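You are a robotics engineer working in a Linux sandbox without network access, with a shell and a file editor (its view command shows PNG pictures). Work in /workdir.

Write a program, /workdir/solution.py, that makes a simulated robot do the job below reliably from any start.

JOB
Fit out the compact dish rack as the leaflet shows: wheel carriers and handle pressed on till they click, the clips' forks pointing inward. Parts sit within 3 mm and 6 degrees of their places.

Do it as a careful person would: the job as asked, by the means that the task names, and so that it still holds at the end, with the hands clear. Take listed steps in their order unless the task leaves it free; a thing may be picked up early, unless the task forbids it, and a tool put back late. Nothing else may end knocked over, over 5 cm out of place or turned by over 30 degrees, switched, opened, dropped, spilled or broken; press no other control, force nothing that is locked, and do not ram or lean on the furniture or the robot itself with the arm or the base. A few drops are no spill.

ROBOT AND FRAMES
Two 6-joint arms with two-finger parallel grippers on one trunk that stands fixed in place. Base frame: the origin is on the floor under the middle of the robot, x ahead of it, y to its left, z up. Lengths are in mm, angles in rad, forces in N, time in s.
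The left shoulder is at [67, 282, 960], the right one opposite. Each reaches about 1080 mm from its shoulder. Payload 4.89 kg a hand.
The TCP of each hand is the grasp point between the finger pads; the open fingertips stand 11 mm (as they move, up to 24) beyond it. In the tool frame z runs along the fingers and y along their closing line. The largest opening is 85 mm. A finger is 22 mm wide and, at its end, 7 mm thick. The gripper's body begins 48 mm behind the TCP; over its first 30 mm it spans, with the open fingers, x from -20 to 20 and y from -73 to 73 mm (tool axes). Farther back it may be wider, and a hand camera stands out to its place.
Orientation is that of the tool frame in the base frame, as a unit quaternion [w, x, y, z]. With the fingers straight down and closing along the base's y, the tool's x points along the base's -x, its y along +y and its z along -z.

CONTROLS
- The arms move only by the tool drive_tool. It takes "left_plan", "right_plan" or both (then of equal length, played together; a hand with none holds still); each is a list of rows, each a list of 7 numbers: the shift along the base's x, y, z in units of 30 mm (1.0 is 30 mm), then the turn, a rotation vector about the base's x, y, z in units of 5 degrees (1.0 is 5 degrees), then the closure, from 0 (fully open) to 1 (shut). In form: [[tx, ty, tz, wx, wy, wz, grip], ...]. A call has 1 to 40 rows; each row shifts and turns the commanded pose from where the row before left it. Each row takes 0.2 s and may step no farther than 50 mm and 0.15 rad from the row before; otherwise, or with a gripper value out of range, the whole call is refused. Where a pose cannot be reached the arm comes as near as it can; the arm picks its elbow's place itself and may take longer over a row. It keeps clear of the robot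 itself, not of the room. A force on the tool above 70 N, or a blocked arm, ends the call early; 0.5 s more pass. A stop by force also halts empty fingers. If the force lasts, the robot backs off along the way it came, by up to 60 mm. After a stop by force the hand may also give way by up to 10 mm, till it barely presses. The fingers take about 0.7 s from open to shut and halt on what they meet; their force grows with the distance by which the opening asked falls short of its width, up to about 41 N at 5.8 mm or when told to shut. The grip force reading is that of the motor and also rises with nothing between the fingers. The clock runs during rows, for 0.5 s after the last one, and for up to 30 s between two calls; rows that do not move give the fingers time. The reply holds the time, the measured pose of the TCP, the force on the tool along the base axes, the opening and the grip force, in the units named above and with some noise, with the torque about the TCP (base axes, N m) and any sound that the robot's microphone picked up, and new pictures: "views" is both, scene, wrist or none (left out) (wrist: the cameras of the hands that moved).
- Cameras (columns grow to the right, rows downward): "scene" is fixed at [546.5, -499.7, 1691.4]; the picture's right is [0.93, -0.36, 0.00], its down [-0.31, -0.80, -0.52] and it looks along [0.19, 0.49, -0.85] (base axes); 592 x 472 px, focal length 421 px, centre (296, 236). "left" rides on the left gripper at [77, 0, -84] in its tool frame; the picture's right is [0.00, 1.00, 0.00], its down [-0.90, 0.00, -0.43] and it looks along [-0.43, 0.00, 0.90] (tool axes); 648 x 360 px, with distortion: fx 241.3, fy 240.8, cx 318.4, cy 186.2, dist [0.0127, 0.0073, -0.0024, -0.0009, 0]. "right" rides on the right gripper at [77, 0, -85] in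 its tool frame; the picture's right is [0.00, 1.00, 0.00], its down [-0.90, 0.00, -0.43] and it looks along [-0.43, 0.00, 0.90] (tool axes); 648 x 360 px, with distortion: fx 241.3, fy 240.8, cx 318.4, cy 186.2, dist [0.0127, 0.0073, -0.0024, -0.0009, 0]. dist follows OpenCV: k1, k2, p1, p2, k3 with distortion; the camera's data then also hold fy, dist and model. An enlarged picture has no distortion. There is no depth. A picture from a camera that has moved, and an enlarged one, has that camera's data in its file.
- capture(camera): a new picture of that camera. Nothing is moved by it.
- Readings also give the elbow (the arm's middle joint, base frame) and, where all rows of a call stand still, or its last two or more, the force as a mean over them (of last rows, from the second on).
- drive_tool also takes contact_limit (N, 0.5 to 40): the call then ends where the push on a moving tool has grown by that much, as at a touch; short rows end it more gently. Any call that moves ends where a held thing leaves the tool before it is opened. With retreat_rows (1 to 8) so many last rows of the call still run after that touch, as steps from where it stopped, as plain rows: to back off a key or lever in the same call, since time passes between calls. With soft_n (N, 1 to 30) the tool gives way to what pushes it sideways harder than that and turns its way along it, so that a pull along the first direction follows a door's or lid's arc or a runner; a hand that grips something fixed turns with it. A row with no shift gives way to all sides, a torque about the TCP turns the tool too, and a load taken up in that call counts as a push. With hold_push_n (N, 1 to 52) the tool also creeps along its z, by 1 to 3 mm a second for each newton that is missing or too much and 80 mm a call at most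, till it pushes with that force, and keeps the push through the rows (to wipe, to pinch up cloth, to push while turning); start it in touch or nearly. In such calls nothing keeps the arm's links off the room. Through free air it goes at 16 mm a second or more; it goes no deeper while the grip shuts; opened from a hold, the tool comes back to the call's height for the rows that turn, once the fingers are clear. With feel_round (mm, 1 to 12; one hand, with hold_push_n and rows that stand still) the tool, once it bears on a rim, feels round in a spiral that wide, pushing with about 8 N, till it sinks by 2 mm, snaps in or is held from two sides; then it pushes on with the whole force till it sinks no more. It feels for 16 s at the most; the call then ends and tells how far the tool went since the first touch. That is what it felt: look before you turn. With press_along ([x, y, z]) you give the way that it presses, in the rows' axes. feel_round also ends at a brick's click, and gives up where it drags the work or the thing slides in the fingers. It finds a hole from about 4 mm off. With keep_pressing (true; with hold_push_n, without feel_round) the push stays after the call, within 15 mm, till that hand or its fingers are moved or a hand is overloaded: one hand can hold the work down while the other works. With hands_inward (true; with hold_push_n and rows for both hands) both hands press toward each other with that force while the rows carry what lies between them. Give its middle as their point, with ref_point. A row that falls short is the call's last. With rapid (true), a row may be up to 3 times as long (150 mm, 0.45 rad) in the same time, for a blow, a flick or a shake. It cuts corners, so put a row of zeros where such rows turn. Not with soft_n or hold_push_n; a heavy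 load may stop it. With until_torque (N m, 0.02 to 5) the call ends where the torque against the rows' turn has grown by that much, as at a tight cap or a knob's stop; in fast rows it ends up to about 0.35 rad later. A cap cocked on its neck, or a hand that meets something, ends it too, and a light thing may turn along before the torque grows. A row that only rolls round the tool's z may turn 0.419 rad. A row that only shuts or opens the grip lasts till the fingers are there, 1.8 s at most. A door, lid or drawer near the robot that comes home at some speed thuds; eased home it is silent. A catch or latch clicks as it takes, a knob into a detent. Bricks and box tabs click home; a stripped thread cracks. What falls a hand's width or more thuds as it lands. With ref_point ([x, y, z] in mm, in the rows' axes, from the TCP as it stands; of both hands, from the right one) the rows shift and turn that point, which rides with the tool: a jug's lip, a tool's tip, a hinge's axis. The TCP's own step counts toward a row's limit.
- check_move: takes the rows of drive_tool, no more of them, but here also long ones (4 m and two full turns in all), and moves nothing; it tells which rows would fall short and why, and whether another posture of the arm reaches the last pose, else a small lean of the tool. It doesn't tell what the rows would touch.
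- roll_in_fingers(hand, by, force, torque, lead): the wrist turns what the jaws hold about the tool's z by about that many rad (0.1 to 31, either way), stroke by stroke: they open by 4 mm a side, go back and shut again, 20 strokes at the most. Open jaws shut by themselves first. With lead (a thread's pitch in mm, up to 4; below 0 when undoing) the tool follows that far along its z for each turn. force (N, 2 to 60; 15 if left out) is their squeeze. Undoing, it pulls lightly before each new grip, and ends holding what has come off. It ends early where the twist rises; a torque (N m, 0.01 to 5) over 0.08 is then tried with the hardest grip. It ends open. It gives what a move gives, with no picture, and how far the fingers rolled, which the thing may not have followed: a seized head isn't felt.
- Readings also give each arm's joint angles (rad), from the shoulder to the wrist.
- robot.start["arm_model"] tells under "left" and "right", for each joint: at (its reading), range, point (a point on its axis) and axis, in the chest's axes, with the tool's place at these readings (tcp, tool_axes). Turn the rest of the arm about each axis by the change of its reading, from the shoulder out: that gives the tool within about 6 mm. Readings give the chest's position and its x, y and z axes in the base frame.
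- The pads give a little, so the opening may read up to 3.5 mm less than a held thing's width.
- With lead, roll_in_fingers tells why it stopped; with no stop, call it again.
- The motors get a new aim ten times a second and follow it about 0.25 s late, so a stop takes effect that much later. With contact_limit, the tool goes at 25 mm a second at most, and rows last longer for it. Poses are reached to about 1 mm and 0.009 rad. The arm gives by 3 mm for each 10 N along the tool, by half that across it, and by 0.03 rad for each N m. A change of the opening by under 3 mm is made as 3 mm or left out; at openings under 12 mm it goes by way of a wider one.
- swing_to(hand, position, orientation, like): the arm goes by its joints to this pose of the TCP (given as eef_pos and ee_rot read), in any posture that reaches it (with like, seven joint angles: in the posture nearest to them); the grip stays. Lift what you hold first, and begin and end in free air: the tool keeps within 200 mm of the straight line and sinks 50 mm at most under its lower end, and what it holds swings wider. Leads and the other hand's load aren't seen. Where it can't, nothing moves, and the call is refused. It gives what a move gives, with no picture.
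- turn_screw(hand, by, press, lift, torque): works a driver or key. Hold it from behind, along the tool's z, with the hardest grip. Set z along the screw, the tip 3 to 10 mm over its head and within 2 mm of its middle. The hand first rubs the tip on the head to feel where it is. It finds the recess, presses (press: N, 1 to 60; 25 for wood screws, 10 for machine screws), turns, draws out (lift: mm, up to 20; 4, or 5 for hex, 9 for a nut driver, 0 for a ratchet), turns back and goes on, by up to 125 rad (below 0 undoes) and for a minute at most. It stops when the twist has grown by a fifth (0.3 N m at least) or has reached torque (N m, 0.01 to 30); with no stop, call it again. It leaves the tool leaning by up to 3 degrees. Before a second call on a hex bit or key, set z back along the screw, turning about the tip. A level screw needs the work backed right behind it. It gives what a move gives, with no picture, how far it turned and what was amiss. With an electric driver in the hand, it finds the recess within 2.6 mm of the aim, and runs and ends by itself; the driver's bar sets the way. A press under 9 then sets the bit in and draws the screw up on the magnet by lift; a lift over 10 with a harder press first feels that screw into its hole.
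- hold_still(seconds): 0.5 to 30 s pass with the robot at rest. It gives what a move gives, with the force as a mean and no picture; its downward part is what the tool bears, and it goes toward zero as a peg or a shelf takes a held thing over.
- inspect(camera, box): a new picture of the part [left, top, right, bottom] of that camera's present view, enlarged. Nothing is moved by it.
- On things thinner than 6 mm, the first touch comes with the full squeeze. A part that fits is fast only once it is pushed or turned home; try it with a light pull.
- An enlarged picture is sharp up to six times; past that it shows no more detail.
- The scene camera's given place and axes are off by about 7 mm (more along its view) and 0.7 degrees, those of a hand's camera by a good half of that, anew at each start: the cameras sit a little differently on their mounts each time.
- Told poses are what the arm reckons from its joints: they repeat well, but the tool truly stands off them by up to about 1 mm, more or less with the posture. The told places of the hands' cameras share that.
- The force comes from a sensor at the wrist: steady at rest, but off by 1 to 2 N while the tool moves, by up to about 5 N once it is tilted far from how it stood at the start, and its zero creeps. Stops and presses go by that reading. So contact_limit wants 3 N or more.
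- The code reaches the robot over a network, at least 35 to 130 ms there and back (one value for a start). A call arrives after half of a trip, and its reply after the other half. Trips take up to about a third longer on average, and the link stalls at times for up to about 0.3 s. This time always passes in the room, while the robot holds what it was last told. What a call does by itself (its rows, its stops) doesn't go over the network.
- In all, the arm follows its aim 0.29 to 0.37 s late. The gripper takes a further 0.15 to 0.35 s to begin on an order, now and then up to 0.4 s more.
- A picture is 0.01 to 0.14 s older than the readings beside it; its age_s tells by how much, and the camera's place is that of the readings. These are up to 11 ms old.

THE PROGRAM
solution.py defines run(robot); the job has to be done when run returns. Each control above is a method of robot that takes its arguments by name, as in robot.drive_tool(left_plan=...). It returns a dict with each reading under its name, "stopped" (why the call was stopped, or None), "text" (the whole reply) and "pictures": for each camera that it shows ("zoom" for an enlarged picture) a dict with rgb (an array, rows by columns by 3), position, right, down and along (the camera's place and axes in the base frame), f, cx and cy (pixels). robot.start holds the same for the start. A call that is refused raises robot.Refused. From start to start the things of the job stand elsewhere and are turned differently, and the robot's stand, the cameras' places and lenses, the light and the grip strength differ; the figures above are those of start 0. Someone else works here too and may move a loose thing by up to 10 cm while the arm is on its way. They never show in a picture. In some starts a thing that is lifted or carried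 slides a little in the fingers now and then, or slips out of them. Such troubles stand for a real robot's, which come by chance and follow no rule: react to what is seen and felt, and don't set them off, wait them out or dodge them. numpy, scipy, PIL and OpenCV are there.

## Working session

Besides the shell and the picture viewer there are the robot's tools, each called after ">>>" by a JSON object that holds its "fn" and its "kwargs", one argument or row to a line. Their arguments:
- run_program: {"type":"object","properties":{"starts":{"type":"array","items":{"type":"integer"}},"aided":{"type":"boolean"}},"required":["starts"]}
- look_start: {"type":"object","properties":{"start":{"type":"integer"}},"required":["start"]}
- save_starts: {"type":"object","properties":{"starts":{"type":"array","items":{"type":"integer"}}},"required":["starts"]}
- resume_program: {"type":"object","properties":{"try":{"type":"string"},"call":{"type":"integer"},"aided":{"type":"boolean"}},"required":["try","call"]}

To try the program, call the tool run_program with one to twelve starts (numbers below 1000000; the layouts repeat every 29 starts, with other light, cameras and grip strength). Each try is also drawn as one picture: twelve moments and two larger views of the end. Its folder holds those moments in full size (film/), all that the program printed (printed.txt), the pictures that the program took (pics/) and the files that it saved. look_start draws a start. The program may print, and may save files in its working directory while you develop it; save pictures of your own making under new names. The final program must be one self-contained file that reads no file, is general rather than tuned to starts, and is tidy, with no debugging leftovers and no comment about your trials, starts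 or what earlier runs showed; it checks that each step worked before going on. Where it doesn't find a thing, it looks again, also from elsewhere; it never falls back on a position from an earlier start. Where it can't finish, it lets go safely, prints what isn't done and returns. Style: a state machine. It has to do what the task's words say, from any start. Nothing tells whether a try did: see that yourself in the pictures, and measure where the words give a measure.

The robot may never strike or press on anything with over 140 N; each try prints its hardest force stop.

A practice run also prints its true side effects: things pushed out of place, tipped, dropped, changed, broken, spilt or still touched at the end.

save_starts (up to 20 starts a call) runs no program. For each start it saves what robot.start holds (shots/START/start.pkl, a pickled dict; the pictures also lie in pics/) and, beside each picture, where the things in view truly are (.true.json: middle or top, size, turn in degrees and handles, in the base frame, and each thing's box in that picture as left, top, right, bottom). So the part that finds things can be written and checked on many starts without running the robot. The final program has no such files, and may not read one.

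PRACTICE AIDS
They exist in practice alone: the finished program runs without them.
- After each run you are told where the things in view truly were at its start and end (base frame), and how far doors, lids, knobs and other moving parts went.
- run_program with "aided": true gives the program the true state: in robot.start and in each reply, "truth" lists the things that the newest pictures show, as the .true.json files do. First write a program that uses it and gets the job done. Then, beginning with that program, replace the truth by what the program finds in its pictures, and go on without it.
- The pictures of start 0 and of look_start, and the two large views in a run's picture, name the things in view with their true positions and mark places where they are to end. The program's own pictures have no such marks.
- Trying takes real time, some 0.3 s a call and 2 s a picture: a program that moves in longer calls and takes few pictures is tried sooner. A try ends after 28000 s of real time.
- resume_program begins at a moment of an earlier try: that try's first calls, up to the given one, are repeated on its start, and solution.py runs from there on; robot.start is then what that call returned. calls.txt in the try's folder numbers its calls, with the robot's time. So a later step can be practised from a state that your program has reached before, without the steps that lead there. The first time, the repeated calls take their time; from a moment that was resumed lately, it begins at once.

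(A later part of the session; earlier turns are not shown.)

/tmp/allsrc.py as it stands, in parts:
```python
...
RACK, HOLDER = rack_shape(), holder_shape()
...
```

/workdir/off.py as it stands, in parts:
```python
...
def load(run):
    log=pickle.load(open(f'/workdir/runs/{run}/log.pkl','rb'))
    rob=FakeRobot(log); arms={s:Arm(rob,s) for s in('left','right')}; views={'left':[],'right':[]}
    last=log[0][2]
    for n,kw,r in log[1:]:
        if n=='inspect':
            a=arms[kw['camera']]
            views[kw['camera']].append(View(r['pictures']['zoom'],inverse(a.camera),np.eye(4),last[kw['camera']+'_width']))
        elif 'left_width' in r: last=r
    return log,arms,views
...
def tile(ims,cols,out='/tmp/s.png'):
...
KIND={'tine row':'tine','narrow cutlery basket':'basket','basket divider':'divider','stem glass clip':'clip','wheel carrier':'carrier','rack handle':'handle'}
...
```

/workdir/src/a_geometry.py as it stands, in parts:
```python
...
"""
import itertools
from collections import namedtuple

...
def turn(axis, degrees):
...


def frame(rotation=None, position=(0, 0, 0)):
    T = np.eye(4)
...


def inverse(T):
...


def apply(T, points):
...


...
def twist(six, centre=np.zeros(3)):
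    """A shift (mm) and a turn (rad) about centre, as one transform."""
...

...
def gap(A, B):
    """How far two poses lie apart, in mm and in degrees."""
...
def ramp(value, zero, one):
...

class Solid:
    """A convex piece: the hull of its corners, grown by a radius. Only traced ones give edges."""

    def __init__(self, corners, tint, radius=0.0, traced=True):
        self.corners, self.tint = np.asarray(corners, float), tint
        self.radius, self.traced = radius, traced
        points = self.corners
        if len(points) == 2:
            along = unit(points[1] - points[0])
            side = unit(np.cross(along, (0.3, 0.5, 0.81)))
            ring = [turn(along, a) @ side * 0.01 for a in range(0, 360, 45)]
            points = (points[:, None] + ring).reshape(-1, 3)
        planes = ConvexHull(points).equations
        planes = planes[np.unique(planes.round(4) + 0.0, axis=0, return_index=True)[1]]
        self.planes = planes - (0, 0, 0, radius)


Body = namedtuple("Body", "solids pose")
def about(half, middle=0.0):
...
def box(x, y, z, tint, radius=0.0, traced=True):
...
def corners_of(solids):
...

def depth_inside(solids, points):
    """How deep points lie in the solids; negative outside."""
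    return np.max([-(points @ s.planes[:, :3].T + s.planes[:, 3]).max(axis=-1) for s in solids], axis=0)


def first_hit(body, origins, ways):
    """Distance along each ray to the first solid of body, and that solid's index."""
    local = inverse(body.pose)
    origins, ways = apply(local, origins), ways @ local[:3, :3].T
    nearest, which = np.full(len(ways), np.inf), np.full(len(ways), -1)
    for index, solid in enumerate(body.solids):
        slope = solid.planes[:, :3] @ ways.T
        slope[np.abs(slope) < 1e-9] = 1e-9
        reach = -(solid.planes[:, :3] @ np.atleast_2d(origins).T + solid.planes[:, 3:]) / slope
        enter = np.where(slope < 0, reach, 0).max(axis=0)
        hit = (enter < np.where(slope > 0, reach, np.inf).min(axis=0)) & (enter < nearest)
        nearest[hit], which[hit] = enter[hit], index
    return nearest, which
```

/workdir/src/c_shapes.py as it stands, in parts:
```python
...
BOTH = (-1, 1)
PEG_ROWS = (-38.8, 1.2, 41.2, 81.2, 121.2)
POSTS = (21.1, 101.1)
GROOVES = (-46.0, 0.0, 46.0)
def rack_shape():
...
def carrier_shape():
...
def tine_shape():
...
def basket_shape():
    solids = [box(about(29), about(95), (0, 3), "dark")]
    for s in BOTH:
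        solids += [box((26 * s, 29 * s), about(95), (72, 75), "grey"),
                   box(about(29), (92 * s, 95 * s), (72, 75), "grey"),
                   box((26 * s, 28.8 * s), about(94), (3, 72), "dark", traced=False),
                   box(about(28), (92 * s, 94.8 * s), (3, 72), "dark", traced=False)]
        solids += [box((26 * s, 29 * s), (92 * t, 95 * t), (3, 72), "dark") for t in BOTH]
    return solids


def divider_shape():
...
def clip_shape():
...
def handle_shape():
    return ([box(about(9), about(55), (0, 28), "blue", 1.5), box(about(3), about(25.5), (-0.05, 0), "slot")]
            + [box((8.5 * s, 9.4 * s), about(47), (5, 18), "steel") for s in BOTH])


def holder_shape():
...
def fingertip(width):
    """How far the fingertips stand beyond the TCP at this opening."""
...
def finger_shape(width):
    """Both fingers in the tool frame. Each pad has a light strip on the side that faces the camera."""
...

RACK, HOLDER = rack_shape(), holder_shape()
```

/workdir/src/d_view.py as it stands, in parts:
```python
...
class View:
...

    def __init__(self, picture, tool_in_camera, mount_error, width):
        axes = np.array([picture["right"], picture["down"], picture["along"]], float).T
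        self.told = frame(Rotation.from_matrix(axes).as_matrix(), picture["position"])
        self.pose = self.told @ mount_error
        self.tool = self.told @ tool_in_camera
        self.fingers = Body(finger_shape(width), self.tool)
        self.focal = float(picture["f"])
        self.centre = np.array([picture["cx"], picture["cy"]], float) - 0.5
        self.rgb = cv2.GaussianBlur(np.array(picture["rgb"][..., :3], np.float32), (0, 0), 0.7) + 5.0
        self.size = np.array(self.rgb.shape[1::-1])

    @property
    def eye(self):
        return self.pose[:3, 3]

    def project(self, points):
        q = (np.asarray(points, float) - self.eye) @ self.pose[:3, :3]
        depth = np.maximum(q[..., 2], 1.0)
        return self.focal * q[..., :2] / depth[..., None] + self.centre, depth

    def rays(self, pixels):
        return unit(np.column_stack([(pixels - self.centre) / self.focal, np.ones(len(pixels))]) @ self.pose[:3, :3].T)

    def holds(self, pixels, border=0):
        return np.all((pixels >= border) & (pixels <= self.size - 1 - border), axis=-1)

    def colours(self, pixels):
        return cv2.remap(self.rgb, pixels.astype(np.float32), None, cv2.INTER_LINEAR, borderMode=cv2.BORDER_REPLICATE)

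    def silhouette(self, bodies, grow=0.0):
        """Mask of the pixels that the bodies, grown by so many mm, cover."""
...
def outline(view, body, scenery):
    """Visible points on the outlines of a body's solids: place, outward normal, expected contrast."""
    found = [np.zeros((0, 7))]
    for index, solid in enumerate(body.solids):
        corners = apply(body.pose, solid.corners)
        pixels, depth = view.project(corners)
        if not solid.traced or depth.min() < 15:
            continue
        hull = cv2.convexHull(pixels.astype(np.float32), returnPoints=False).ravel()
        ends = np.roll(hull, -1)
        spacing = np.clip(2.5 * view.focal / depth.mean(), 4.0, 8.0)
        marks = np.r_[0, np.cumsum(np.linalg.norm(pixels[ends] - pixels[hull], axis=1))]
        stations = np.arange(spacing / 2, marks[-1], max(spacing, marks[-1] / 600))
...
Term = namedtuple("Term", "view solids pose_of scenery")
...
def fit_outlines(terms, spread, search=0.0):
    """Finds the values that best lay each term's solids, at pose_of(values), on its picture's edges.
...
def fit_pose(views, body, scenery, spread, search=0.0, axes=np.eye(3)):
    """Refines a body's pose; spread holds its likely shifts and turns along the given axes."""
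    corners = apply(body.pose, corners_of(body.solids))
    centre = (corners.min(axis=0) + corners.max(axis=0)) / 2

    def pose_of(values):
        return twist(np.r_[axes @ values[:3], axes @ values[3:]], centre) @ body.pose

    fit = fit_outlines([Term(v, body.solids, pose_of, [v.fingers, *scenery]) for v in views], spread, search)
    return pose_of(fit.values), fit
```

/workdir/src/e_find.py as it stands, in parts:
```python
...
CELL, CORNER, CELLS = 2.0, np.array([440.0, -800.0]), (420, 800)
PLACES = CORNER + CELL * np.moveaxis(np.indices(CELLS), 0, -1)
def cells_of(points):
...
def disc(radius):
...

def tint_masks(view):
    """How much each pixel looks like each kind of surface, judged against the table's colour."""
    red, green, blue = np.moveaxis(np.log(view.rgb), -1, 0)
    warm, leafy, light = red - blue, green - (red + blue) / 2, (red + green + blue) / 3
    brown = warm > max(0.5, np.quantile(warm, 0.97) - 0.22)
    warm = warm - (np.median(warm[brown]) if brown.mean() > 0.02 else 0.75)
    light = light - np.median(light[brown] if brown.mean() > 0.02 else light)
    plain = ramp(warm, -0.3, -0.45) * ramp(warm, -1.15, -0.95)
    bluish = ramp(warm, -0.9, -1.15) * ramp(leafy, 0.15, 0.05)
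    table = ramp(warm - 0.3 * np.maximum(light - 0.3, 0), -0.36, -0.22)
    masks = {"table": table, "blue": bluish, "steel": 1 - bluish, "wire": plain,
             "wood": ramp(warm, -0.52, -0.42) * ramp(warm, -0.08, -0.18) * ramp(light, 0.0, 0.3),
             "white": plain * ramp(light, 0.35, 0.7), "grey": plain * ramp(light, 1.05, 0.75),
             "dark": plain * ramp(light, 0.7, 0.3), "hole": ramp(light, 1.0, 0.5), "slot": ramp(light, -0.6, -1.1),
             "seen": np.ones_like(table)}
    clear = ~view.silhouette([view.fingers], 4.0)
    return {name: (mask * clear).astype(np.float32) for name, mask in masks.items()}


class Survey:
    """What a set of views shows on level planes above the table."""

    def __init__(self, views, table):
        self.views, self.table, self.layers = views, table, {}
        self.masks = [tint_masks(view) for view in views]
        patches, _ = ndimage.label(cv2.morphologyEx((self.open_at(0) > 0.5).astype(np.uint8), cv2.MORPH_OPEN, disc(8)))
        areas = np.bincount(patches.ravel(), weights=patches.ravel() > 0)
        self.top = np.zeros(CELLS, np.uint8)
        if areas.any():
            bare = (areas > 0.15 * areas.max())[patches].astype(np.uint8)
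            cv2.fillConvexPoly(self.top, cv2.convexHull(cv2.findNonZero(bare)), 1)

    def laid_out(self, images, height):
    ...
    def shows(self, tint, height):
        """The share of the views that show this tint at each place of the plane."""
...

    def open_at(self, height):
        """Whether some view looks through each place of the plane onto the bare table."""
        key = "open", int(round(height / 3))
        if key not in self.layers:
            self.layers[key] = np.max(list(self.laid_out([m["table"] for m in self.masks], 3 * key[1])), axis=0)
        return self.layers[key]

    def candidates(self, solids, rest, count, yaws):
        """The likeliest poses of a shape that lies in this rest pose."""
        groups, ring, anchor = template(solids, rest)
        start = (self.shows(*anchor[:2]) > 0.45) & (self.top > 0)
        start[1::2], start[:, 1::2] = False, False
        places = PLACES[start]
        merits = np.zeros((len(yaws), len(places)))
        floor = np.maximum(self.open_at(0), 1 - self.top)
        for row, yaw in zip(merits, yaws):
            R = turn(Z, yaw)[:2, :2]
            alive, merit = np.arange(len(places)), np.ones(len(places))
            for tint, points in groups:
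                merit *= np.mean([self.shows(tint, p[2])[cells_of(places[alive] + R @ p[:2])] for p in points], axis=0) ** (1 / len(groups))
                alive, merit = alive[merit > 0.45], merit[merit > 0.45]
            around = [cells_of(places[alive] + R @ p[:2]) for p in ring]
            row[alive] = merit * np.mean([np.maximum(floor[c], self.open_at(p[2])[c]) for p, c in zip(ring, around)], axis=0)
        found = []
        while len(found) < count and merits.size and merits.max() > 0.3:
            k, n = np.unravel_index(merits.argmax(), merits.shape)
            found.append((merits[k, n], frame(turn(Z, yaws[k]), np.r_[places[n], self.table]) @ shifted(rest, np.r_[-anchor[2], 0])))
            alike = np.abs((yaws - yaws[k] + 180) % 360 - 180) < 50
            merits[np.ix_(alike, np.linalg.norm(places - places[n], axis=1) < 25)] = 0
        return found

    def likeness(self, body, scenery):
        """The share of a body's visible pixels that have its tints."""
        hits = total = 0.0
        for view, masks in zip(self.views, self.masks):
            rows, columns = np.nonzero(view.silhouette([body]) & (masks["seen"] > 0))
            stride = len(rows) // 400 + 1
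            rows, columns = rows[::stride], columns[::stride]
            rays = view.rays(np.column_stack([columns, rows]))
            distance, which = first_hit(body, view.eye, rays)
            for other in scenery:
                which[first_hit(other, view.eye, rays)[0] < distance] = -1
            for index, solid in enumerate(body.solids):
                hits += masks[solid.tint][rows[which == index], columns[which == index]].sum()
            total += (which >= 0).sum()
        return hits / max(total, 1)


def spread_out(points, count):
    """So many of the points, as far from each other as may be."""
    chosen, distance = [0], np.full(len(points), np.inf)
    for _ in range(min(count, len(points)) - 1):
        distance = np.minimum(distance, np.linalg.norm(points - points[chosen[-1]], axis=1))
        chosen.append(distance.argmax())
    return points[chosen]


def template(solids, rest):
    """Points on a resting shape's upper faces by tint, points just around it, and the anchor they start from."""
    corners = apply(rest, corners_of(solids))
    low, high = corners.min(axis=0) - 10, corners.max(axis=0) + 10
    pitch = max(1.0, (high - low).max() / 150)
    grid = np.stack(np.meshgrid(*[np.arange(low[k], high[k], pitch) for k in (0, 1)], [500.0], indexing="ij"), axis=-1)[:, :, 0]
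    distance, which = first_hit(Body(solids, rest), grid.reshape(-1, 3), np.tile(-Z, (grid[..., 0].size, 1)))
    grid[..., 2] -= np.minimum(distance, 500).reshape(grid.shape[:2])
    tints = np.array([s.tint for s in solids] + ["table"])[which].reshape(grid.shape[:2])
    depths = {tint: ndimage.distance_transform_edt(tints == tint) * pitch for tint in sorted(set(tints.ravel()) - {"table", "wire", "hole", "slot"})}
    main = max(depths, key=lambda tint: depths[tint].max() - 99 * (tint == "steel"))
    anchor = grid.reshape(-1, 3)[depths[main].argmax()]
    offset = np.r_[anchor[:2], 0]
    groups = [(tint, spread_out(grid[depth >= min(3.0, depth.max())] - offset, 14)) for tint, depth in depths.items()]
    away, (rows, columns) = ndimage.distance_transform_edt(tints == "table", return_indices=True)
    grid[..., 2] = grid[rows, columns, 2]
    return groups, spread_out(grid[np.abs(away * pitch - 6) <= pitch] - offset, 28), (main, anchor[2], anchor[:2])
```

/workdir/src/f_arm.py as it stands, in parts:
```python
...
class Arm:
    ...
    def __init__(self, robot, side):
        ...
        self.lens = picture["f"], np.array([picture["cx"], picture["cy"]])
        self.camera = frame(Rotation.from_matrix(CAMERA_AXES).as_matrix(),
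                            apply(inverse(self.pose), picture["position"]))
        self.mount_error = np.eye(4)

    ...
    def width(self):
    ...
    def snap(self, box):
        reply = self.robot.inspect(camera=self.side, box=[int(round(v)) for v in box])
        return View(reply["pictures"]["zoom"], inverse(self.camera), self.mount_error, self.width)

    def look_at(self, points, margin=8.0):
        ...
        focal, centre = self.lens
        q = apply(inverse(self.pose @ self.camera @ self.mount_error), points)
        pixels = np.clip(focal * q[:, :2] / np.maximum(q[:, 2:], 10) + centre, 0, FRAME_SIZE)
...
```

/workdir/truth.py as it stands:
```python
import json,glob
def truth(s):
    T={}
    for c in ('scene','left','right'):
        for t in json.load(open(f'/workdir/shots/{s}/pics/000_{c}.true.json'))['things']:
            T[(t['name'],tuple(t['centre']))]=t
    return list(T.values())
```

View /tmp/s.png

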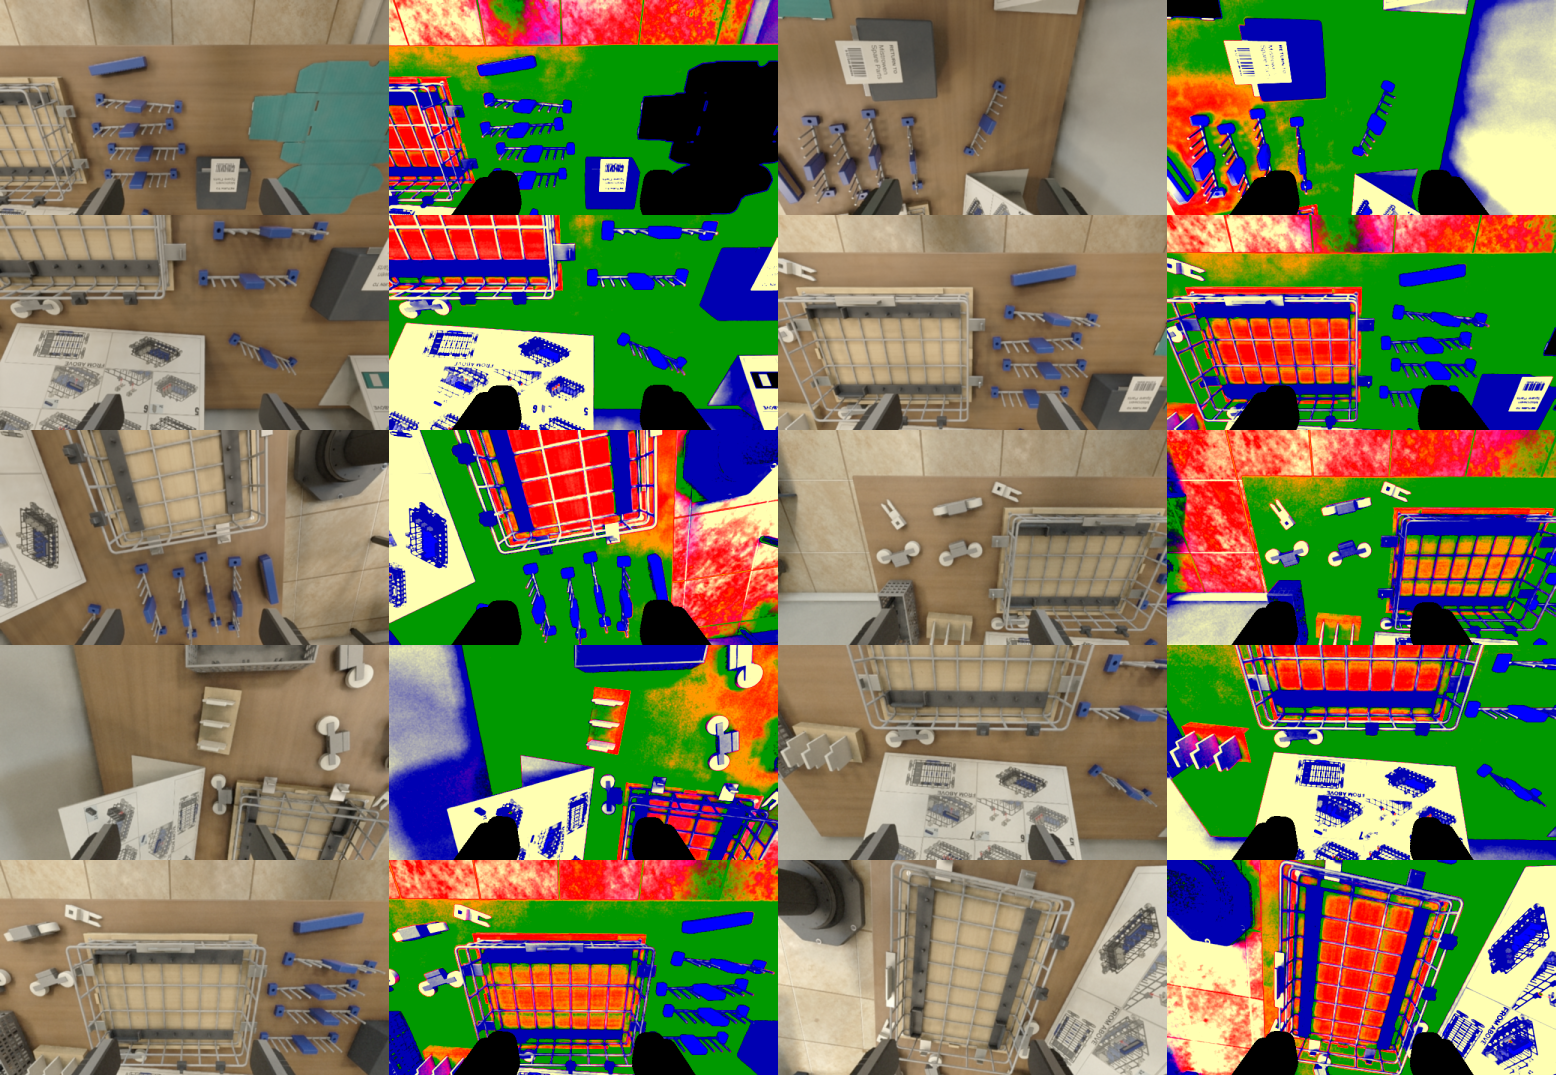

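```bash
cd /workdir && python3 - <<'EOF'
s=open('src/c_shapes.py').read()
s=s.replace('''        solids += [box((26 * s, 29 * s), (92 * t, 95 * t), (3, 72), "dark") for t in BOTH]
''','''        solids += [box((26 * s, 29 * s), (92 * t, 95 * t), (3, 72), "dark") for t in BOTH]
        solids += [box((22 * s, 26 * s), about(5, y), (3, 73), "dark", traced=False) for y in GROOVES]
''')
s=s.replace('''box((8.5 * s, 9.4 * s), about(47), (5, 18), "steel")''','''box((9 * s, 9.1 * s), about(47), (5, 18), "steel")''')
s=s.replace('''RACK, HOLDER = rack_shape(), holder_shape()
''','''RACK, HOLDER = rack_shape(), holder_shape()
HOLDER_SLOTS = [frame(None, (x, 0, 5)) for x in (-40, 0, 40)]


def skin(front, back, pitch):
    """Points on the faces of a piece that tapers between two rectangles, each (x span, y span, z)."""
    (front_low, front_high), (back_low, back_high) = [np.array([x, y, (z, z)], float).T for x, y, z in (front, back)]
    sizes = np.maximum(np.abs(front_high - front_low), np.abs(back_high - back_low)) + abs(back[2] - front[2]) * Z
    shares = np.stack(np.meshgrid(*[np.linspace(0, 1, int(np.ceil(n / pitch)) + 1) for n in sizes]), axis=-1).reshape(-1, 3)
    shares = shares[(shares[:, :2] % 1 == 0).any(axis=1) | (shares[:, 2] == 0)]
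    depth = shares[:, 2:]
    return (front_low + shares * (front_high - front_low)) * (1 - depth) + (back_low + shares * (back_high - back_low)) * depth


@functools.lru_cache(maxsize=None)
def hand_points(width, opening):
    """Points on the hand, in the tool frame, that cover its fingers from this opening down to this width."""
    tip, inner, outer = fingertip(width), width / 2 + 0.8, opening / 2
    pad, backing = (inner, outer + 7), (outer + 7, outer + 13.5)
    finger = np.concatenate([
        skin((about(8), pad, tip), (about(11), pad, tip - 3.2), 4),
        skin((about(11), pad, tip - 7), (about(11), pad, tip - 38), 6),
        skin((about(7.5), backing, tip - 6), (about(8), backing, tip - 38), 8),
        skin((about(15), (inner, outer + 20), tip - 39), (about(16), (inner, outer + 36), tip - 47), 8),
        skin((about(16), (inner, outer + 37), tip - 54), (about(22), (0, 79), -62), 12)])
    return np.concatenate([
        finger, finger * (1, -1, 1),
        skin((about(22), about(79), -70), (about(24), about(79), -100), 15),
        skin((about(38), about(40), -85), (about(42), about(42), -230), 22),
        skin(((-60, -35), about(30), -84), ((-60, -35), about(30), -128), 15),
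        skin(((62, 97), about(18), -83), ((40, 106), about(18), -124), 15)])
''')
open('src/c_shapes.py','w').write(s)
s=open('src/a_geometry.py').read()
s=s.replace("import itertools\n","import functools\nimport itertools\n")
s=s.replace('''def depth_inside(''','''def middle_of(body):
    corners = apply(body.pose, corners_of(body.solids))
    return (corners.min(axis=0) + corners.max(axis=0)) / 2


def depth_inside(''')
s=s.replace("    nearest, which = np.full(len(ways), np.inf), np.full(len(ways), -1)\n","    count = max(len(np.atleast_2d(origins)), len(ways))\n    nearest, which = np.full(count, np.inf), np.full(count, -1)\n")
s=s.replace("origins, ways = apply(local, origins), ways @ local[:3, :3].T","origins, ways = apply(local, origins), np.atleast_2d(ways) @ local[:3, :3].T")
open('src/a_geometry.py','w').write(s)

s=open('src/d_view.py').read()
i=s.index('    def __init__(self, picture'); j=s.index('        self.focal = ')
s=s[:i]+'''    def __init__(self, picture, told_mount, mount, width):
        axes = np.array([picture["right"], picture["down"], picture["along"]], float).T
        self.tool = frame(Rotation.from_matrix(axes).as_matrix(), picture["position"]) @ inverse(told_mount)
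        self.mount, self.finger_solids = mount, finger_shape(width)
'''+s[j:]
s=s.replace('''    @property
    def eye(self):''','''    @property
    def pose(self):
        return self.tool @ self.mount

    @property
    def fingers(self):
        return Body(self.finger_solids, self.tool)

    @property
    def eye(self):''')
s=s.replace('''    corners = apply(body.pose, corners_of(body.solids))
    centre = (corners.min(axis=0) + corners.max(axis=0)) / 2
''','''    centre = middle_of(body)
    views = [v for v in views if v.holds(v.project(centre)[0], -v.size[1] / 2)]
''')
open('src/d_view.py','w').write(s)
s=open('src/f_arm.py').read()
s=s.replace("self.camera = frame(Rotation","self.told_mount = frame(Rotation").replace("                            apply(inverse(self.pose), picture","                                apply(inverse(self.pose), picture")
s=s.replace("self.mount_error = np.eye(4)","self.mount = self.told_mount").replace("inverse(self.camera), self.mount_error, self.width","self.told_mount, self.mount, self.width").replace("self.pose @ self.camera @ self.mount_error","self.pose @ self.mount")
open('src/f_arm.py','w').write(s)
s=open('src/e_find.py').read()
s=s.replace("np.tile(-Z, (grid[..., 0].size, 1)))","-Z)")
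s=s.replace('''    masks = {"table": table,''','''    masks = {"table": table, "timber": ramp(warm, -0.5, -0.38),''')
s=s.replace('''    def open_at(self, height):
        """Whether some view looks through each place of the plane onto the bare table."""
        key = "open", int(round(height / 3))
        if key not in self.layers:
            self.layers[key] = np.max(list(self.laid_out([m["table"] for m in self.masks], 3 * key[1])), axis=0)
        return self.layers[key]
''','''    def open_at(self, height, onto="timber"):
        """Whether some view looks through each place of the plane onto bare wood."""
        key = "open", onto, int(round(height / 3))
        if key not in self.layers:
            self.layers[key] = functools.reduce(np.maximum, self.laid_out([m[onto] for m in self.masks], 3 * key[2]))
        return self.layers[key]
''').replace("(self.open_at(0) > 0.5).astype",'(self.open_at(0, "table") > 0.5).astype')
s=s.replace('''    def likeness(''','''    def strangers(self, bodies):
        """Heights that things other than the table and these bodies may have."""
        odd = [(m["seen"] - m["timber"]) * ~v.silhouette(bodies, 5.0) for v, m in zip(self.views, self.masks)]
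        standing = (sum(self.laid_out(odd, 0)) > 0.5) | (self.shows("seen", 0) < 0.5)
        standing &= (self.open_at(0) < 0.5) & (cv2.erode(self.top, disc(8)) > 0)
        standing = cv2.morphologyEx(standing.astype(np.uint8), cv2.MORPH_OPEN, disc(6)) > 0
        heights = np.zeros(CELLS, np.float32)
        for height in range(15, 331, 15):
            heights[standing] = height
            standing &= self.open_at(height, "table") < 0.7
        return heights

    def likeness(''')
open('src/e_find.py','w').write(s)
EOF
cat > src/c_u_kinds.py <<'EOF'


# ---------------------------------------------------------------- kinds of parts and ways to grasp them

HALF_TURN, QUARTER_TURN = frame(turn(Z, 180)), turn(Z, 90)
UPRIGHT, ON_SIDE, UPSIDE_DOWN = np.eye(3), turn(Y, 90), turn(Y, 180)
STEEPEST_GRASP = 62.0

# Two opposite faces: their middle, the axis and width between them, how far the fingertips
# may go past the middle, and how much wider the fingers open on each side.
Site = namedtuple("Site", "middle axis width depth play")
Grasp = namedtuple("Grasp", "tool width opening cost fits")


class Kind:
    """A kind of part.

    seats: its places, in the frame of the rack or of the host that it goes into.
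    engage: how far it slides onto its seat; touch: the force that tells that it is held up on the way.
    lean: how far the hand may lean while it puts the part on.
    """

    def __init__(self, name, solids, rests, sites, seats, engage, touch, lean, host=None, clicks=False, symmetric=True):
        self.name, self.solids, self.sites, self.seats, self.host = name, solids, sites, seats, host
        self.engage, self.touch, self.lean, self.clicks = engage, touch, lean, clicks
        self.corners = corners_of(solids)
        self.twins = [np.eye(4), HALF_TURN] if symmetric else [np.eye(4)]
        self.looks = [frame(R, -(self.corners @ R.T)[:, 2].min() * Z) for R in rests]
        self.rests = self.looks + [r @ twin for twin in self.twins[1:] for r in self.looks if abs(r[2, 2]) < 0.9]
        self.points = self.surface_points()

    def surface_points(self):
        low, high = self.corners.min(axis=0), self.corners.max(axis=0)
        grid = np.stack(np.meshgrid(*[np.linspace(a, b, int((b - a) / 2.5) + 2) for a, b in zip(low, high)]), axis=-1).reshape(-1, 3)
        return spread_out(grid[np.abs(depth_inside(self.solids, grid)) < 1.3], 160)

    def rest_of(self, pose):
        return int(np.argmax([rest[2, :3] @ pose[2, :3] for rest in self.rests]))

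    @functools.cached_property
    def grasps(self):
        """For every site and direction, the firmest grasp for each set of rest poses that it suits."""
        best = {}
        for site, angle in itertools.product(self.sites, range(0, 360, 15)):
            along = turn(site.axis, angle) @ np.roll(site.axis, 1)
            for flip, sunk, aside in itertools.product(BOTH, np.arange(site.depth, -3, -1.5), (0, -2, 2)):
                R = np.column_stack([np.cross(flip * site.axis, along), flip * site.axis, along])
                tool = frame(R, site.middle + (sunk - fingertip(site.width)) * along + aside * R[:, 0])
                grasp = self.grasp_at(site, tool, 0.03 * abs(aside))
                if grasp:
                    key = id(site), angle, flip, grasp.fits
                    best[key] = min(best.get(key, grasp), grasp, key=lambda g: g.cost)
        return list(best.values())

    def grasp_at(self, site, tool, cost):
        """The grasp with this tool pose, if it is firm and can come down onto the part in some rest pose."""
        upright = [rest[2, :3] @ -tool[:3, 2] > np.cos(np.radians(STEEPEST_GRASP)) and abs(rest[2, :3] @ site.axis) < 0.05
                   for rest in self.rests]
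        if not any(upright):
            return None
        pad = np.mgrid[-10:11:2.0, site.width / 2 - 0.9:site.width / 2:1, -36:0:2.0].reshape(3, -1).T + (fingertip(site.width) + 1) * Z
        area = 4 * min((depth_inside(self.solids, apply(tool, pad * (1, s, 1))) > 0).sum() for s in BOTH)
        if area < 45:
            return None
        opening = site.width + 2 * site.play
        hand = apply(tool, hand_points(site.width, opening))
        near = hand[np.all(np.abs(hand - site.middle) < 105, axis=1)]
        fits = tuple(bool(ok and apply(rest, hand)[:, 2].min() > 2.0 and np.isinf(
            first_hit(Body(self.solids, np.eye(4)), near - 1.2 * rest[2, :3], rest[2, :3])[0]).all())
            for ok, rest in zip(upright, self.rests))
        return Grasp(tool, site.width, opening, cost + 150 / area, fits) if any(fits) else None


CARRIER = Kind("wheel carrier", carrier_shape(), [UPRIGHT, ON_SIDE, UPSIDE_DOWN],
               [Site((0, 0, 39), Y, 36, 7.5, 5), Site((0, 0, 34), X, 19.8, 6, 5), Site((0, 0, 31), Z, 30, 7.5, 5)],
               [frame(QUARTER_TURN, (64 * s, 180 * t, 15.7)) for t in BOTH for s in BOTH], 16, 14, 16, clicks=True)
TINE_ROW = Kind("tine row", tine_shape(), [UPRIGHT, turn(Y, 96.8)],
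                [Site((0, 0, 50), X, 12, 10.5, 5), Site((0, 0, 57), Y, 32, 6, 4)],
                [frame(QUARTER_TURN, (0, y, 27.8)) for y in PEG_ROWS], 12, 5, 31)
BASKET = Kind("basket", basket_shape(), [UPRIGHT, ON_SIDE],
              [Site((27.5 * s, 23 * t, 62), X, 3, 12, 6) for s in BOTH for t in BOTH]
              + [Site((0, 93.5 * t, 62), Y, 3, 12, 5) for t in BOTH],
              [frame(QUARTER_TURN, (0, -109.4, 27.8))], 12.2, 6, 31)
DIVIDER = Kind("divider", divider_shape(), [UPRIGHT, turn(Y, 88.8)],
               [Site((0, 0, 83), X, 6, 7.5, 6), Site((0, 0, 83), Y, 32, 7.5, 5)],
               [frame(QUARTER_TURN, (0, y, 4)) for y in GROOVES], 71, 5, 46, host=BASKET)
CLIP = Kind("clip", clip_shape(), [UPRIGHT, ON_SIDE, turn(Y, -90), UPSIDE_DOWN],
            [Site((0, 0, 10), X, 20, 7.5, 5), Site((0, 0, 11), Y, 20, 4.5, 5)],
            [frame(QUARTER_TURN, (118, y, 101.7)) for y in POSTS], 17, 8, 31, symmetric=False)
HANDLE = Kind("handle", handle_shape(), [UPRIGHT, ON_SIDE, UPSIDE_DOWN, turn(X, 90)],
              [Site((0, 0, 15), X, 18, 9, 5), Site((0, 0, 14), Z, 28, 7.5, 5)],
              [frame(None, (-118, 0, 101.7))], 16, 12, 31, clicks=True)
LEAFLET_ORDER = (CARRIER, TINE_ROW, BASKET, DIVIDER, CLIP, HANDLE)
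EOF
python3 - <<'EOF'
s=open('/workdir/src/e_find.py').read()
i=s.index('def spread_out'); j=s.index('def template')
fn=s[i:j]; s=s[:i]+s[j:]
open('/workdir/src/e_find.py','w').write(s)
s=open('/workdir/src/a_geometry.py').read()
s=s.replace('class Solid:',fn+'class Solid:')
open('/workdir/src/a_geometry.py','w').write(s)
EOF
cat > t7.py <<'EOF'
import time; t0=time.time()
from off import *
print('load',time.time()-t0,len(hand_points(36,46)))
for k in LEAFLET_ORDER:
    t0=time.time(); G=k.grasps; print(k.name,len(G),round(time.time()-t0,1))
    from collections import defaultdict
    D=defaultdict(list)
    for g in G: D[(g.width,''.join(str(i) for i,f in enumerate(g.fits) if f))].append(g.cost)
    print('  ',{a:(len(b),round(min(b),1)) for a,b in D.items()})
EOF
python3 t7.py
```

```text
load 0.7083075046539307 1028
wheel carrier 90 1.8
   {(36, '1'): (6, np.float64(0.8)), (36, '01'): (5, np.float64(0.8)), (36, '0'): (14, np.float64(0.6)), (36, '03'): (5, np.float64(0.8)), (36, '3'): (6, np.float64(0.8)), (19.8, '2'): (16, np.float64(0.2)), (19.8, '0'): (18, np.float64(0.3)), (30, '1'): (10, np.float64(0.4)), (30, '3'): (10, np.float64(0.4))}
tine row 58 1.0
   {(12, '0'): (18, np.float64(0.3)), (32, '1'): (8, np.float64(1.0)), (32, '0'): (18, np.float64(0.8)), (32, '01'): (3, np.float64(1.8)), (32, '02'): (3, np.float64(1.8)), (32, '2'): (8, np.float64(1.0))}
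basket 68 7.2
   {(3, '0'): (68, np.float64(0.3))}
divider 38 0.4
   {(6, '0'): (18, np.float64(0.4)), (32, '0'): (18, np.float64(1.2)), (32, '2'): (2, np.float64(3.2))}
clip 58 0.9
   {(20, '3'): (16, np.float64(0.5)), (20, '0'): (26, np.float64(0.5)), (20, '1'): (5, np.float64(1.1)), (20, '01'): (3, np.float64(1.1)), (20, '02'): (3, np.float64(1.1)), (20, '2'): (5, np.float64(1.1))}
handle 132 1.1
   {(18, '5'): (16, np.float64(0.2)), (18, '25'): (5, np.float64(0.2)), (18, '2'): (6, np.float64(0.3)), (18, '3'): (16, np.float64(0.2)), (18, '23'): (5, np.float64(0.2)), (18, '03'): (5, np.float64(0.2)), (18, '0'): (6, np.float64(0.3)), (18, '05'): (5, np.float64(0.2)), (28, '1'): (6, np.float64(0.5)), (28, '5'): (18, np.float64(0.2)), (28, '15'): (5, np.float64(0.5)), (28, '45'): (5, np.float64(0.5)), (28, '4'): (6, np.float64(0.5)), (28, '3'): (18, np.float64(0.2)), (28, '34'): (5, np.float64(0.5)), (28, '13'): (5, np.float64(0.5))}
```

```bash
cd /workdir && python3 - <<'EOF'
s=open('src/c_u_kinds.py').read()
i=s.index("        best = {}\n"); j=s.index("CARRIER = Kind")
s=s[:i]+'''        best = {}
        for site, angle, flip in itertools.product(self.sites, range(0, 360, 15), BOTH):
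            along = turn(site.axis, angle) @ np.roll(site.axis, 1)
            R = np.column_stack([np.cross(flip * site.axis, along), flip * site.axis, along])
            possible = tuple(bool(-rest[2, :3] @ along > np.cos(np.radians(STEEPEST_GRASP)) and abs(rest[2, :3] @ site.axis) < 0.05)
                             for rest in self.rests)
            for sunk, aside in itertools.product(np.arange(site.depth, -3, -1.5), (0, -2, 2)) if any(possible) else ():
                tool = frame(R, site.middle + (sunk - fingertip(site.width)) * along + aside * R[:, 0])
                grasp = self.grasp_at(site, tool, possible)
                if grasp:
                    key = id(site), angle, flip, grasp.fits
                    best[key] = min(best.get(key, grasp), grasp, key=lambda g: g.cost)
                    if grasp.fits == possible:
                        break
        return list(best.values())

    def grasp_at(self, site, tool, possible):
        """The grasp with this tool pose, if it is firm and can come down onto the part in some rest pose."""
        pad = np.mgrid[-10:11:2.0, site.width / 2 - 0.9:site.width / 2:1, -36:0:2.0].reshape(3, -1).T + (fingertip(site.width) + 1) * Z
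        area = 4 * min((depth_inside(self.solids, apply(tool, pad * (1, s, 1))) > 0).sum() for s in BOTH)
        if area < 24:
            return None
        opening = site.width + 2 * site.play
        hand = apply(tool, hand_points(site.width, opening))
        near = hand[np.all(np.abs(hand - site.middle) < 105, axis=1)]
        fits = tuple(bool(ok and apply(rest, hand)[:, 2].min() > 2.0 and np.isinf(
            first_hit(Body(self.solids, np.eye(4)), near - 1.2 * rest[2, :3], rest[2, :3])[0]).all())
            for ok, rest in zip(possible, self.rests))
        return Grasp(tool, site.width, opening, 150 / area, fits) if any(fits) else None


'''+s[j:]
open('src/c_u_kinds.py','w').write(s)

s=open('src/e_find.py').read()
s=s.replace('''    def candidates(self, solids, rest, count, yaws):
        """The likeliest poses of a shape that lies in this rest pose."""
''','''    def candidates(self, solids, rest, count, period=360):
        """The likeliest poses of a shape that lies in this rest pose and looks the same after a period's turn."""
        yaws = np.arange(0, period, 3 if solids is RACK else 6)
''').replace("alike = np.abs((yaws - yaws[k] + 180) % 360 - 180) < 50","alike = np.abs((yaws - yaws[k] + period / 2) % period - period / 2) < 50")
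i=s.index("    def likeness("); j=s.index("def template")
s=s[:i].rstrip()+"\n\n\n"+s[j:]
s=s.replace("        self.masks = [tint_masks(view) for view in views]\n","        self.masks = [view.masks for view in views]\n")
i=s.index("def tint_masks"); j=s.index("class Survey")
fn=s[i:j]; s=s[:i]+s[j:]
open('src/e_find.py','w').write(s)
d=open('src/d_view.py').read()
fn=fn.rstrip().replace("def tint_masks(view):","@functools.cached_property\ndef masks(self):").replace("view.","self.")
fn=''.join('    '+l+'\n' for l in fn.split('\n'))
d=d.replace("    def project(",fn+"\n    def project(")
d+='''

def likeness(views, body, scenery):
    """The share of a body's visible pixels that have its tints."""
    hits = total = 0.0
    for view in views:
        rows, columns = np.nonzero(view.silhouette([body]) & (view.masks["seen"] > 0))
        stride = len(rows) // 400 + 1
        rows, columns = rows[::stride], columns[::stride]
        rays = view.rays(np.column_stack([columns, rows]))
        distance, which = first_hit(body, view.eye, rays)
        for other in scenery:
            which[first_hit(other, view.eye, rays)[0] < distance] = -1
        for index, solid in enumerate(body.solids):
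            hits += view.masks[solid.tint][rows[which == index], columns[which == index]].sum()
        total += (which >= 0).sum()
    return hits / max(total, 1)


def calibrate(views, finger_view, rack=None):
    """Corrects the camera's mount in views from one hand, by its fingers and by the rack; returns the rack's pose."""
    def rack_at(values):
        return twist(values[6:], rack[:3, 3]) @ rack

    def term(view, solids, pose_of, scenery):
        return Term(view, solids, lambda values: view.pose @ inverse(view.pose @ twist(values[:6])) @ pose_of(values), scenery)

    terms = [term(finger_view, finger_view.finger_solids, lambda values: finger_view.tool, [])]
    if rack is None:
        fit = fit_outlines(terms, [4, 4, 8, 0.001, 0.001, 0.007], 18)
    else:
        fit = fit_outlines(3 * terms + [term(view, RACK, rack_at, [view.fingers]) for view in views],
                           [2, 2, 3, 0.008, 0.008, 0.006, 3, 3, 2, 0.002, 0.002, 0.01])
    for view in (finger_view, *views):
        view.mount = view.mount @ twist(fit.values[:6])
    return None if rack is None else rack_at(fit.values), fit
'''
open('src/d_view.py','w').write(d)
a=open('src/a_geometry.py').read()
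a=a.replace('''    for index, solid in enumerate(body.solids):
        slope''','''    for index, solid in enumerate(body.solids if count and len(ways) else ()):
        slope''')
open('src/a_geometry.py','w').write(a)
EOF
cat > src/g_scene.py <<'EOF'


# ---------------------------------------------------------------- what stands on the table

LOOSE_SPREAD = (3, 3, 0.7, 0.003, 0.003, 0.07)
LEANING_SPREAD = (2, 2, 1.0, 0.025, 0.025, 0.03)


class Part:
    """A part and where it is. seat is the number of its seat once it is fitted; a propped part doesn't lie on the table."""

    def __init__(self, kind, pose, propped=False):
        self.kind, self.pose, self.propped, self.seat = kind, pose, propped, None

    @property
    def body(self):
        return Body(self.kind.solids, self.pose)

    def touches(self, body):
        return depth_inside(body.solids, apply(inverse(body.pose) @ self.pose, self.kind.points)).max() > 1.5


class Scene:
    def __init__(self):
        self.table = 740.0
        self.rack = self.holder = self.top = self.strangers = None
        self.parts, self.reliefs = [], {}

    def fixtures(self):
        return [Body(solids, pose) for solids, pose in ((RACK, self.rack), (HOLDER, self.holder)) if pose is not None]

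    def bodies(self, without=None, near=None):
        """Everything known, or only what lies near a point."""
        parts = [p for p in self.parts if p is not without and (near is None or np.linalg.norm(p.pose[:2, 3] - near[:2]) < 230)]
        return self.fixtures() + [p.body for p in parts]

    def loose(self, kind=None):
        return [p for p in self.parts if p.seat is None and kind in (None, p.kind)]

    def fitted(self, kind):
        return [p for p in self.parts if p.seat is not None and p.kind is kind]

    def host_of(self, kind):
        """The body that parts of this kind go onto, if it is in place."""
        if kind.host is None:
            return Body(RACK, self.rack)
        return next((p.body for p in self.fitted(kind.host)), None)

    def empty_seats(self, kind):
        return sorted(set(range(len(kind.seats))) - {p.seat for p in self.fitted(kind)})

    def missing(self):
        return {k.name: len(self.empty_seats(k)) - len(self.loose(k)) for k in LEAFLET_ORDER
                if len(self.empty_seats(k)) > len(self.loose(k))}

    def find_rack(self, survey):
        """Its rough pose. The posts and the handle's plate tell its ends apart."""
        for _, rough in survey.candidates(RACK, np.eye(4), 1, period=180):
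            pose, fit = fit_pose(survey.views, Body(RACK, rough), [], (4, 4, 1.5, 0.001, 0.001, 0.02), 12)
            if fit.support > 0.35:
                return max((pose, pose @ HALF_TURN), key=lambda T: fit_pose(
                    survey.views, Body(RACK[-7:], T), [Body(RACK[:-7], T)], (1, 1, 1, 1e-3, 1e-3, 1e-3))[1].support)
        return None

    def find_holder(self, survey):
        stocked = HOLDER + [Solid(apply(slot, s.corners), s.tint, s.radius) for slot in HOLDER_SLOTS for s in DIVIDER.solids]
        found = [fit_pose(survey.views, Body(stocked, rough), self.fixtures(), LOOSE_SPREAD, 9)
                 for _, rough in survey.candidates(stocked, np.eye(4), 3, period=180)]
        return max(((fit.support, pose) for pose, fit in found if fit.support > 0.3), key=lambda f: f[0], default=(0, None))[1]

    def sightings(self, survey):
        """Everything that may be a loose part, with a score."""
        fixed = self.bodies()
        for slot in HOLDER_SLOTS if self.holder is not None else ():
            pose, fit = fit_pose(survey.views, Body(DIVIDER.solids, self.holder @ slot), fixed, LEANING_SPREAD, 6)
            yield fit.support * likeness(survey.views, Body(DIVIDER.solids, pose), fixed), Part(DIVIDER, pose, propped=True)
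        for kind in LEAFLET_ORDER:
            count = len(self.empty_seats(kind))
            for rank, rest in enumerate(kind.looks if count else ()):
                period = 360 // len(kind.twins) if abs(rest[2, 2]) > 0.9 else 360
                for merit, rough in survey.candidates(kind.solids, rest, count + 2, period):
                    pose, fit = fit_pose(survey.views, Body(kind.solids, rough), fixed, LOOSE_SPREAD, 9)
                    yield 0.93 ** rank * merit * fit.support * likeness(survey.views, Body(kind.solids, pose), fixed), Part(kind, pose)

    def take_stock(self, survey):
        """Replaces the loose parts and the unknown obstacles by what the survey shows."""
        self.parts = [p for p in self.parts if p.seat is not None]
        if self.holder is None:
            self.holder = self.find_holder(survey)
        for score, part in sorted(self.sightings(survey), key=lambda sighting: -sighting[0]):
            wanted = len(self.loose(part.kind)) < len(self.empty_seats(part.kind))
            part.score = score  #DEV
            if score > 0.25 and wanted and not any(part.touches(b) for b in self.bodies(near=part.pose[:3, 3]) if not part.propped):
                self.parts.append(part)
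        self.top, self.strangers = survey.top, survey.strangers(self.bodies())

    def relief(self, body):
        """The cells that a body covers, and its heights above the table there."""
        key = id(body.solids), body.pose.tobytes()
        if key not in self.reliefs:
            rows, columns = cells_of(apply(body.pose, corners_of(body.solids)))
            window = np.s_[rows.min():rows.max() + 1, columns.min():columns.max() + 1]
            above = np.insert(PLACES[window], 2, self.table + 500, axis=-1)
            drop = first_hit(body, above.reshape(-1, 3), -Z)[0].reshape(above.shape[:2])
            self.reliefs[key] = window, np.maximum(500 - drop, 0)
        return self.reliefs[key]


class Obstacles:
    """Height maps of all but one part. Whatever is above them can also go straight up."""

    def __init__(self, scene, without=None):
        self.table = scene.table
        inland = cv2.distanceTransform((scene.strangers > 0).astype(np.uint8), cv2.DIST_L2, 3) * CELL
        heights = np.minimum(scene.strangers, 70 + 2 * inland)
        for body in scene.bodies(without):
            window, relief = scene.relief(body)
            heights[window] = np.maximum(heights[window], relief)
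        self.tight, self.roomy = self.grown(heights, 2.0), self.grown(heights, 9.0)
        self.doubtful = self.grown(scene.strangers, 6.0)
        self.wide = self.table + cv2.dilate(heights, np.ones((41, 41), np.uint8))
        self.inland = cv2.distanceTransform(scene.top, cv2.DIST_L2, 3) * CELL
        self.spare = (self.roomy <= self.table) & (self.inland > 12)

    def grown(self, heights, margin):
        heights = cv2.dilate(heights, disc(margin))
        return self.table + heights + margin * (heights > 0)

    def cost(self, arm, joints, points):
        """How close the arm and these points of its tool frame come to things; infinite where they touch."""
        poses, (bend, end, inner, outer) = arm.links(joints)
        points = points @ np.swapaxes(poses[..., :3, :3], -1, -2) + poses[..., None, :3, 3]
        cells, height = cells_of(points), points[..., 2]
        links = np.stack([outer, inner, (inner + end) / 2, end, 1.3 * end - 0.3 * inner, 0.8 * end + 0.2 * bend], axis=-2)
        touching = (height < self.tight[cells]).any(axis=-1) | (links[..., 2] - 62 < self.wide[cells_of(links)]).any(axis=-1)
        close = (height < self.roomy[cells]).sum(axis=-1)
        return np.where(touching, np.inf, ramp(close, -15, 40) * (close > 0) + 5.0 * (height < self.doubtful[cells]).any(axis=-1))
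EOF
python3 - <<'EOF'
s=open('/workdir/off.py').read()
s=s.replace("inverse(a.camera),np.eye(4),","a.told_mount,a.mount,")
s=s[:s.index("KIND={")]+'''KIND={'tine row':TINE_ROW,'narrow cutlery basket':BASKET,'basket divider':DIVIDER,'stem glass clip':CLIP,'wheel carrier':CARRIER,'rack handle':HANDLE}
def true_parts(things):
    out=[]
    for t in things:
        k=KIND.get(t['name'])
        if not k: continue
        yaw=t['yaw']+{HANDLE:90,CLIP:180,DIVIDER:90}.get(k,0)
        R=turn(Z,yaw)@(turn(Y,90) if t['tilt']>45 else np.eye(3))
        mid=(k.corners.min(0)+k.corners.max(0))/2
        out.append(Part(k,frame(R,np.array(t['centre'])-R@mid)))
    return out
def prep(s,fresh=False):
    import os
    log,arms,views=load(f'012_start{s}'); f=f'/tmp/prep{s}.pkl'
    pad={k:v.pop(1) for k,v in views.items()}; sc=Scene(); allv=views['left']+views['right']
    if os.path.exists(f) and not fresh:
        L,sc.rack,sc.table=pickle.load(open(f,'rb'))
        for v,(t,m) in zip(allv,L): v.tool,v.mount=t,m
    else:
        for k in views: calibrate(views[k],pad[k])
        rough=sc.find_rack(Survey(allv,740)); R={}
        for k in views:
            R[k]=fit_pose(views[k],Body(RACK,rough),[],(4,4,1.5,.001,.001,.02),8)[0]
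            for _ in range(3): R[k],fit=calibrate(views[k],pad[k],R[k])
        m=(R['left']+R['right'])/2
        sc.rack=frame(turn(Z,np.degrees(np.arctan2(m[1,0],m[0,0]))),m[:3,3]); sc.table=m[2,3]
        for k in views:
            for v in views[k]: v.tool=sc.rack@inverse(R[k])@v.tool
        for v in allv: v.__dict__.pop('masks',None)
        pickle.dump(([(v.tool,v.mount) for v in allv],sc.rack,sc.table),open(f,'wb'))
    for k in views: arms[k].mount=views[k][0].mount
    return sc,arms,allv
'''
open('/workdir/off.py','w').write(s)
EOF
cat > t6.py <<'EOF'
from off import *
for s in map(int,sys.argv[1:]):
    sc,arms,views=prep(s); t0=time.time()
    S=Survey(views,sc.table); sc.take_stock(S)
    TP=true_parts(truth(s)); worst=[0,0]; low={}
    for p in sc.parts:
        q=min([q for q in TP if q.kind is p.kind],key=lambda q:np.linalg.norm(middle_of(q.body)-middle_of(p.body)))
        d=np.linalg.norm(middle_of(q.body)-middle_of(p.body)); a=min(gap(q.pose@t,p.pose)[1] for t in p.kind.twins)
        if d>3.5 or a>3.5: print('   bad',p.kind.name,middle_of(p.body),round(d,1),round(a),round(p.score,2))
        else: worst=np.maximum(worst,(d,a))
        low[p.kind.name[:4]]=min(low.get(p.kind.name[:4],1),round(float(p.score),2))
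    print(s,sc.rack[:3,3],'holder',sc.holder is not None,'missing',sc.missing(),'worst',worst,low,round(time.time()-t0))
    pickle.dump(([(LEAFLET_ORDER.index(p.kind),p.pose,p.propped) for p in sc.parts],sc.holder,sc.top,sc.strangers),open(f'/tmp/stock{s}.pkl','wb'))
EOF
export OMP_NUM_THREADS=1; (python3 t6.py 0 1 2 3 4 > /tmp/a.txt 2>&1 & sleep 2; python3 t6.py 5 6 7 8 9 > /tmp/b.txt 2>&1; wait; cat /tmp/a.txt /tmp/b.txt)
```

```text
Traceback (most recent call last):
  File "/workdir/t6.py", line 4, in <module>
    S=Survey(views,sc.table); sc.take_stock(S)
                              ~~~~~~~~~~~~~^^^
  File "/tmp/allsrc.py", line 944, in take_stock
    for score, part in sorted(self.sightings(survey), key=lambda sighting: -sighting[0]):
                       ~~~~~~^^^^^^^^^^^^^^^^^^^^^^^^^^^^^^^^^^^^^^^^^^^^^^^^^^^^^^^^^^^
  File "/tmp/allsrc.py", line 937, in sightings
    yield 0.93 ** rank * merit * fit.support * likeness(survey.views, Body(kind.solids, pose), fixed), Part(kind, pose)
                                               ~~~~~~~~^^^^^^^^^^^^^^^^^^^^^^^^^^^^^^^^^^^^^^^^^^^^^^
  File "/tmp/allsrc.py", line 606, in likeness
    hits += view.masks[solid.tint][rows[which == index], columns[which == index]].sum()
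                                   ~~~~^^^^^^^^^^^^^^^^
IndexError: boolean index did not match indexed array along axis 0; size of axis is 0 but size of corresponding boolean axis is 1
Traceback (most recent call last):
  File "/workdir/t6.py", line 4, in <module>
    S=Survey(views,sc.table); sc.take_stock(S)
                              ~~~~~~~~~~~~~^^^
  File "/tmp/allsrc.py", line 944, in take_stock
    for score, part in sorted(self.sightings(survey), key=lambda sighting: -sighting[0]):
                       ~~~~~~^^^^^^^^^^^^^^^^^^^^^^^^^^^^^^^^^^^^^^^^^^^^^^^^^^^^^^^^^^^
  File "/tmp/allsrc.py", line 937, in sightings
    yield 0.93 ** rank * merit * fit.support * likeness(survey.views, Body(kind.solids, pose), fixed), Part(kind, pose)
                                               ~~~~~~~~^^^^^^^^^^^^^^^^^^^^^^^^^^^^^^^^^^^^^^^^^^^^^^
  File "/tmp/allsrc.py", line 606, in likeness
    hits += view.masks[solid.tint][rows[which == index], columns[which == index]].sum()
                                   ~~~~^^^^^^^^^^^^^^^^
IndexError: boolean index did not match indexed array along axis 0; size of axis is 0 but size of corresponding boolean axis is 1
```

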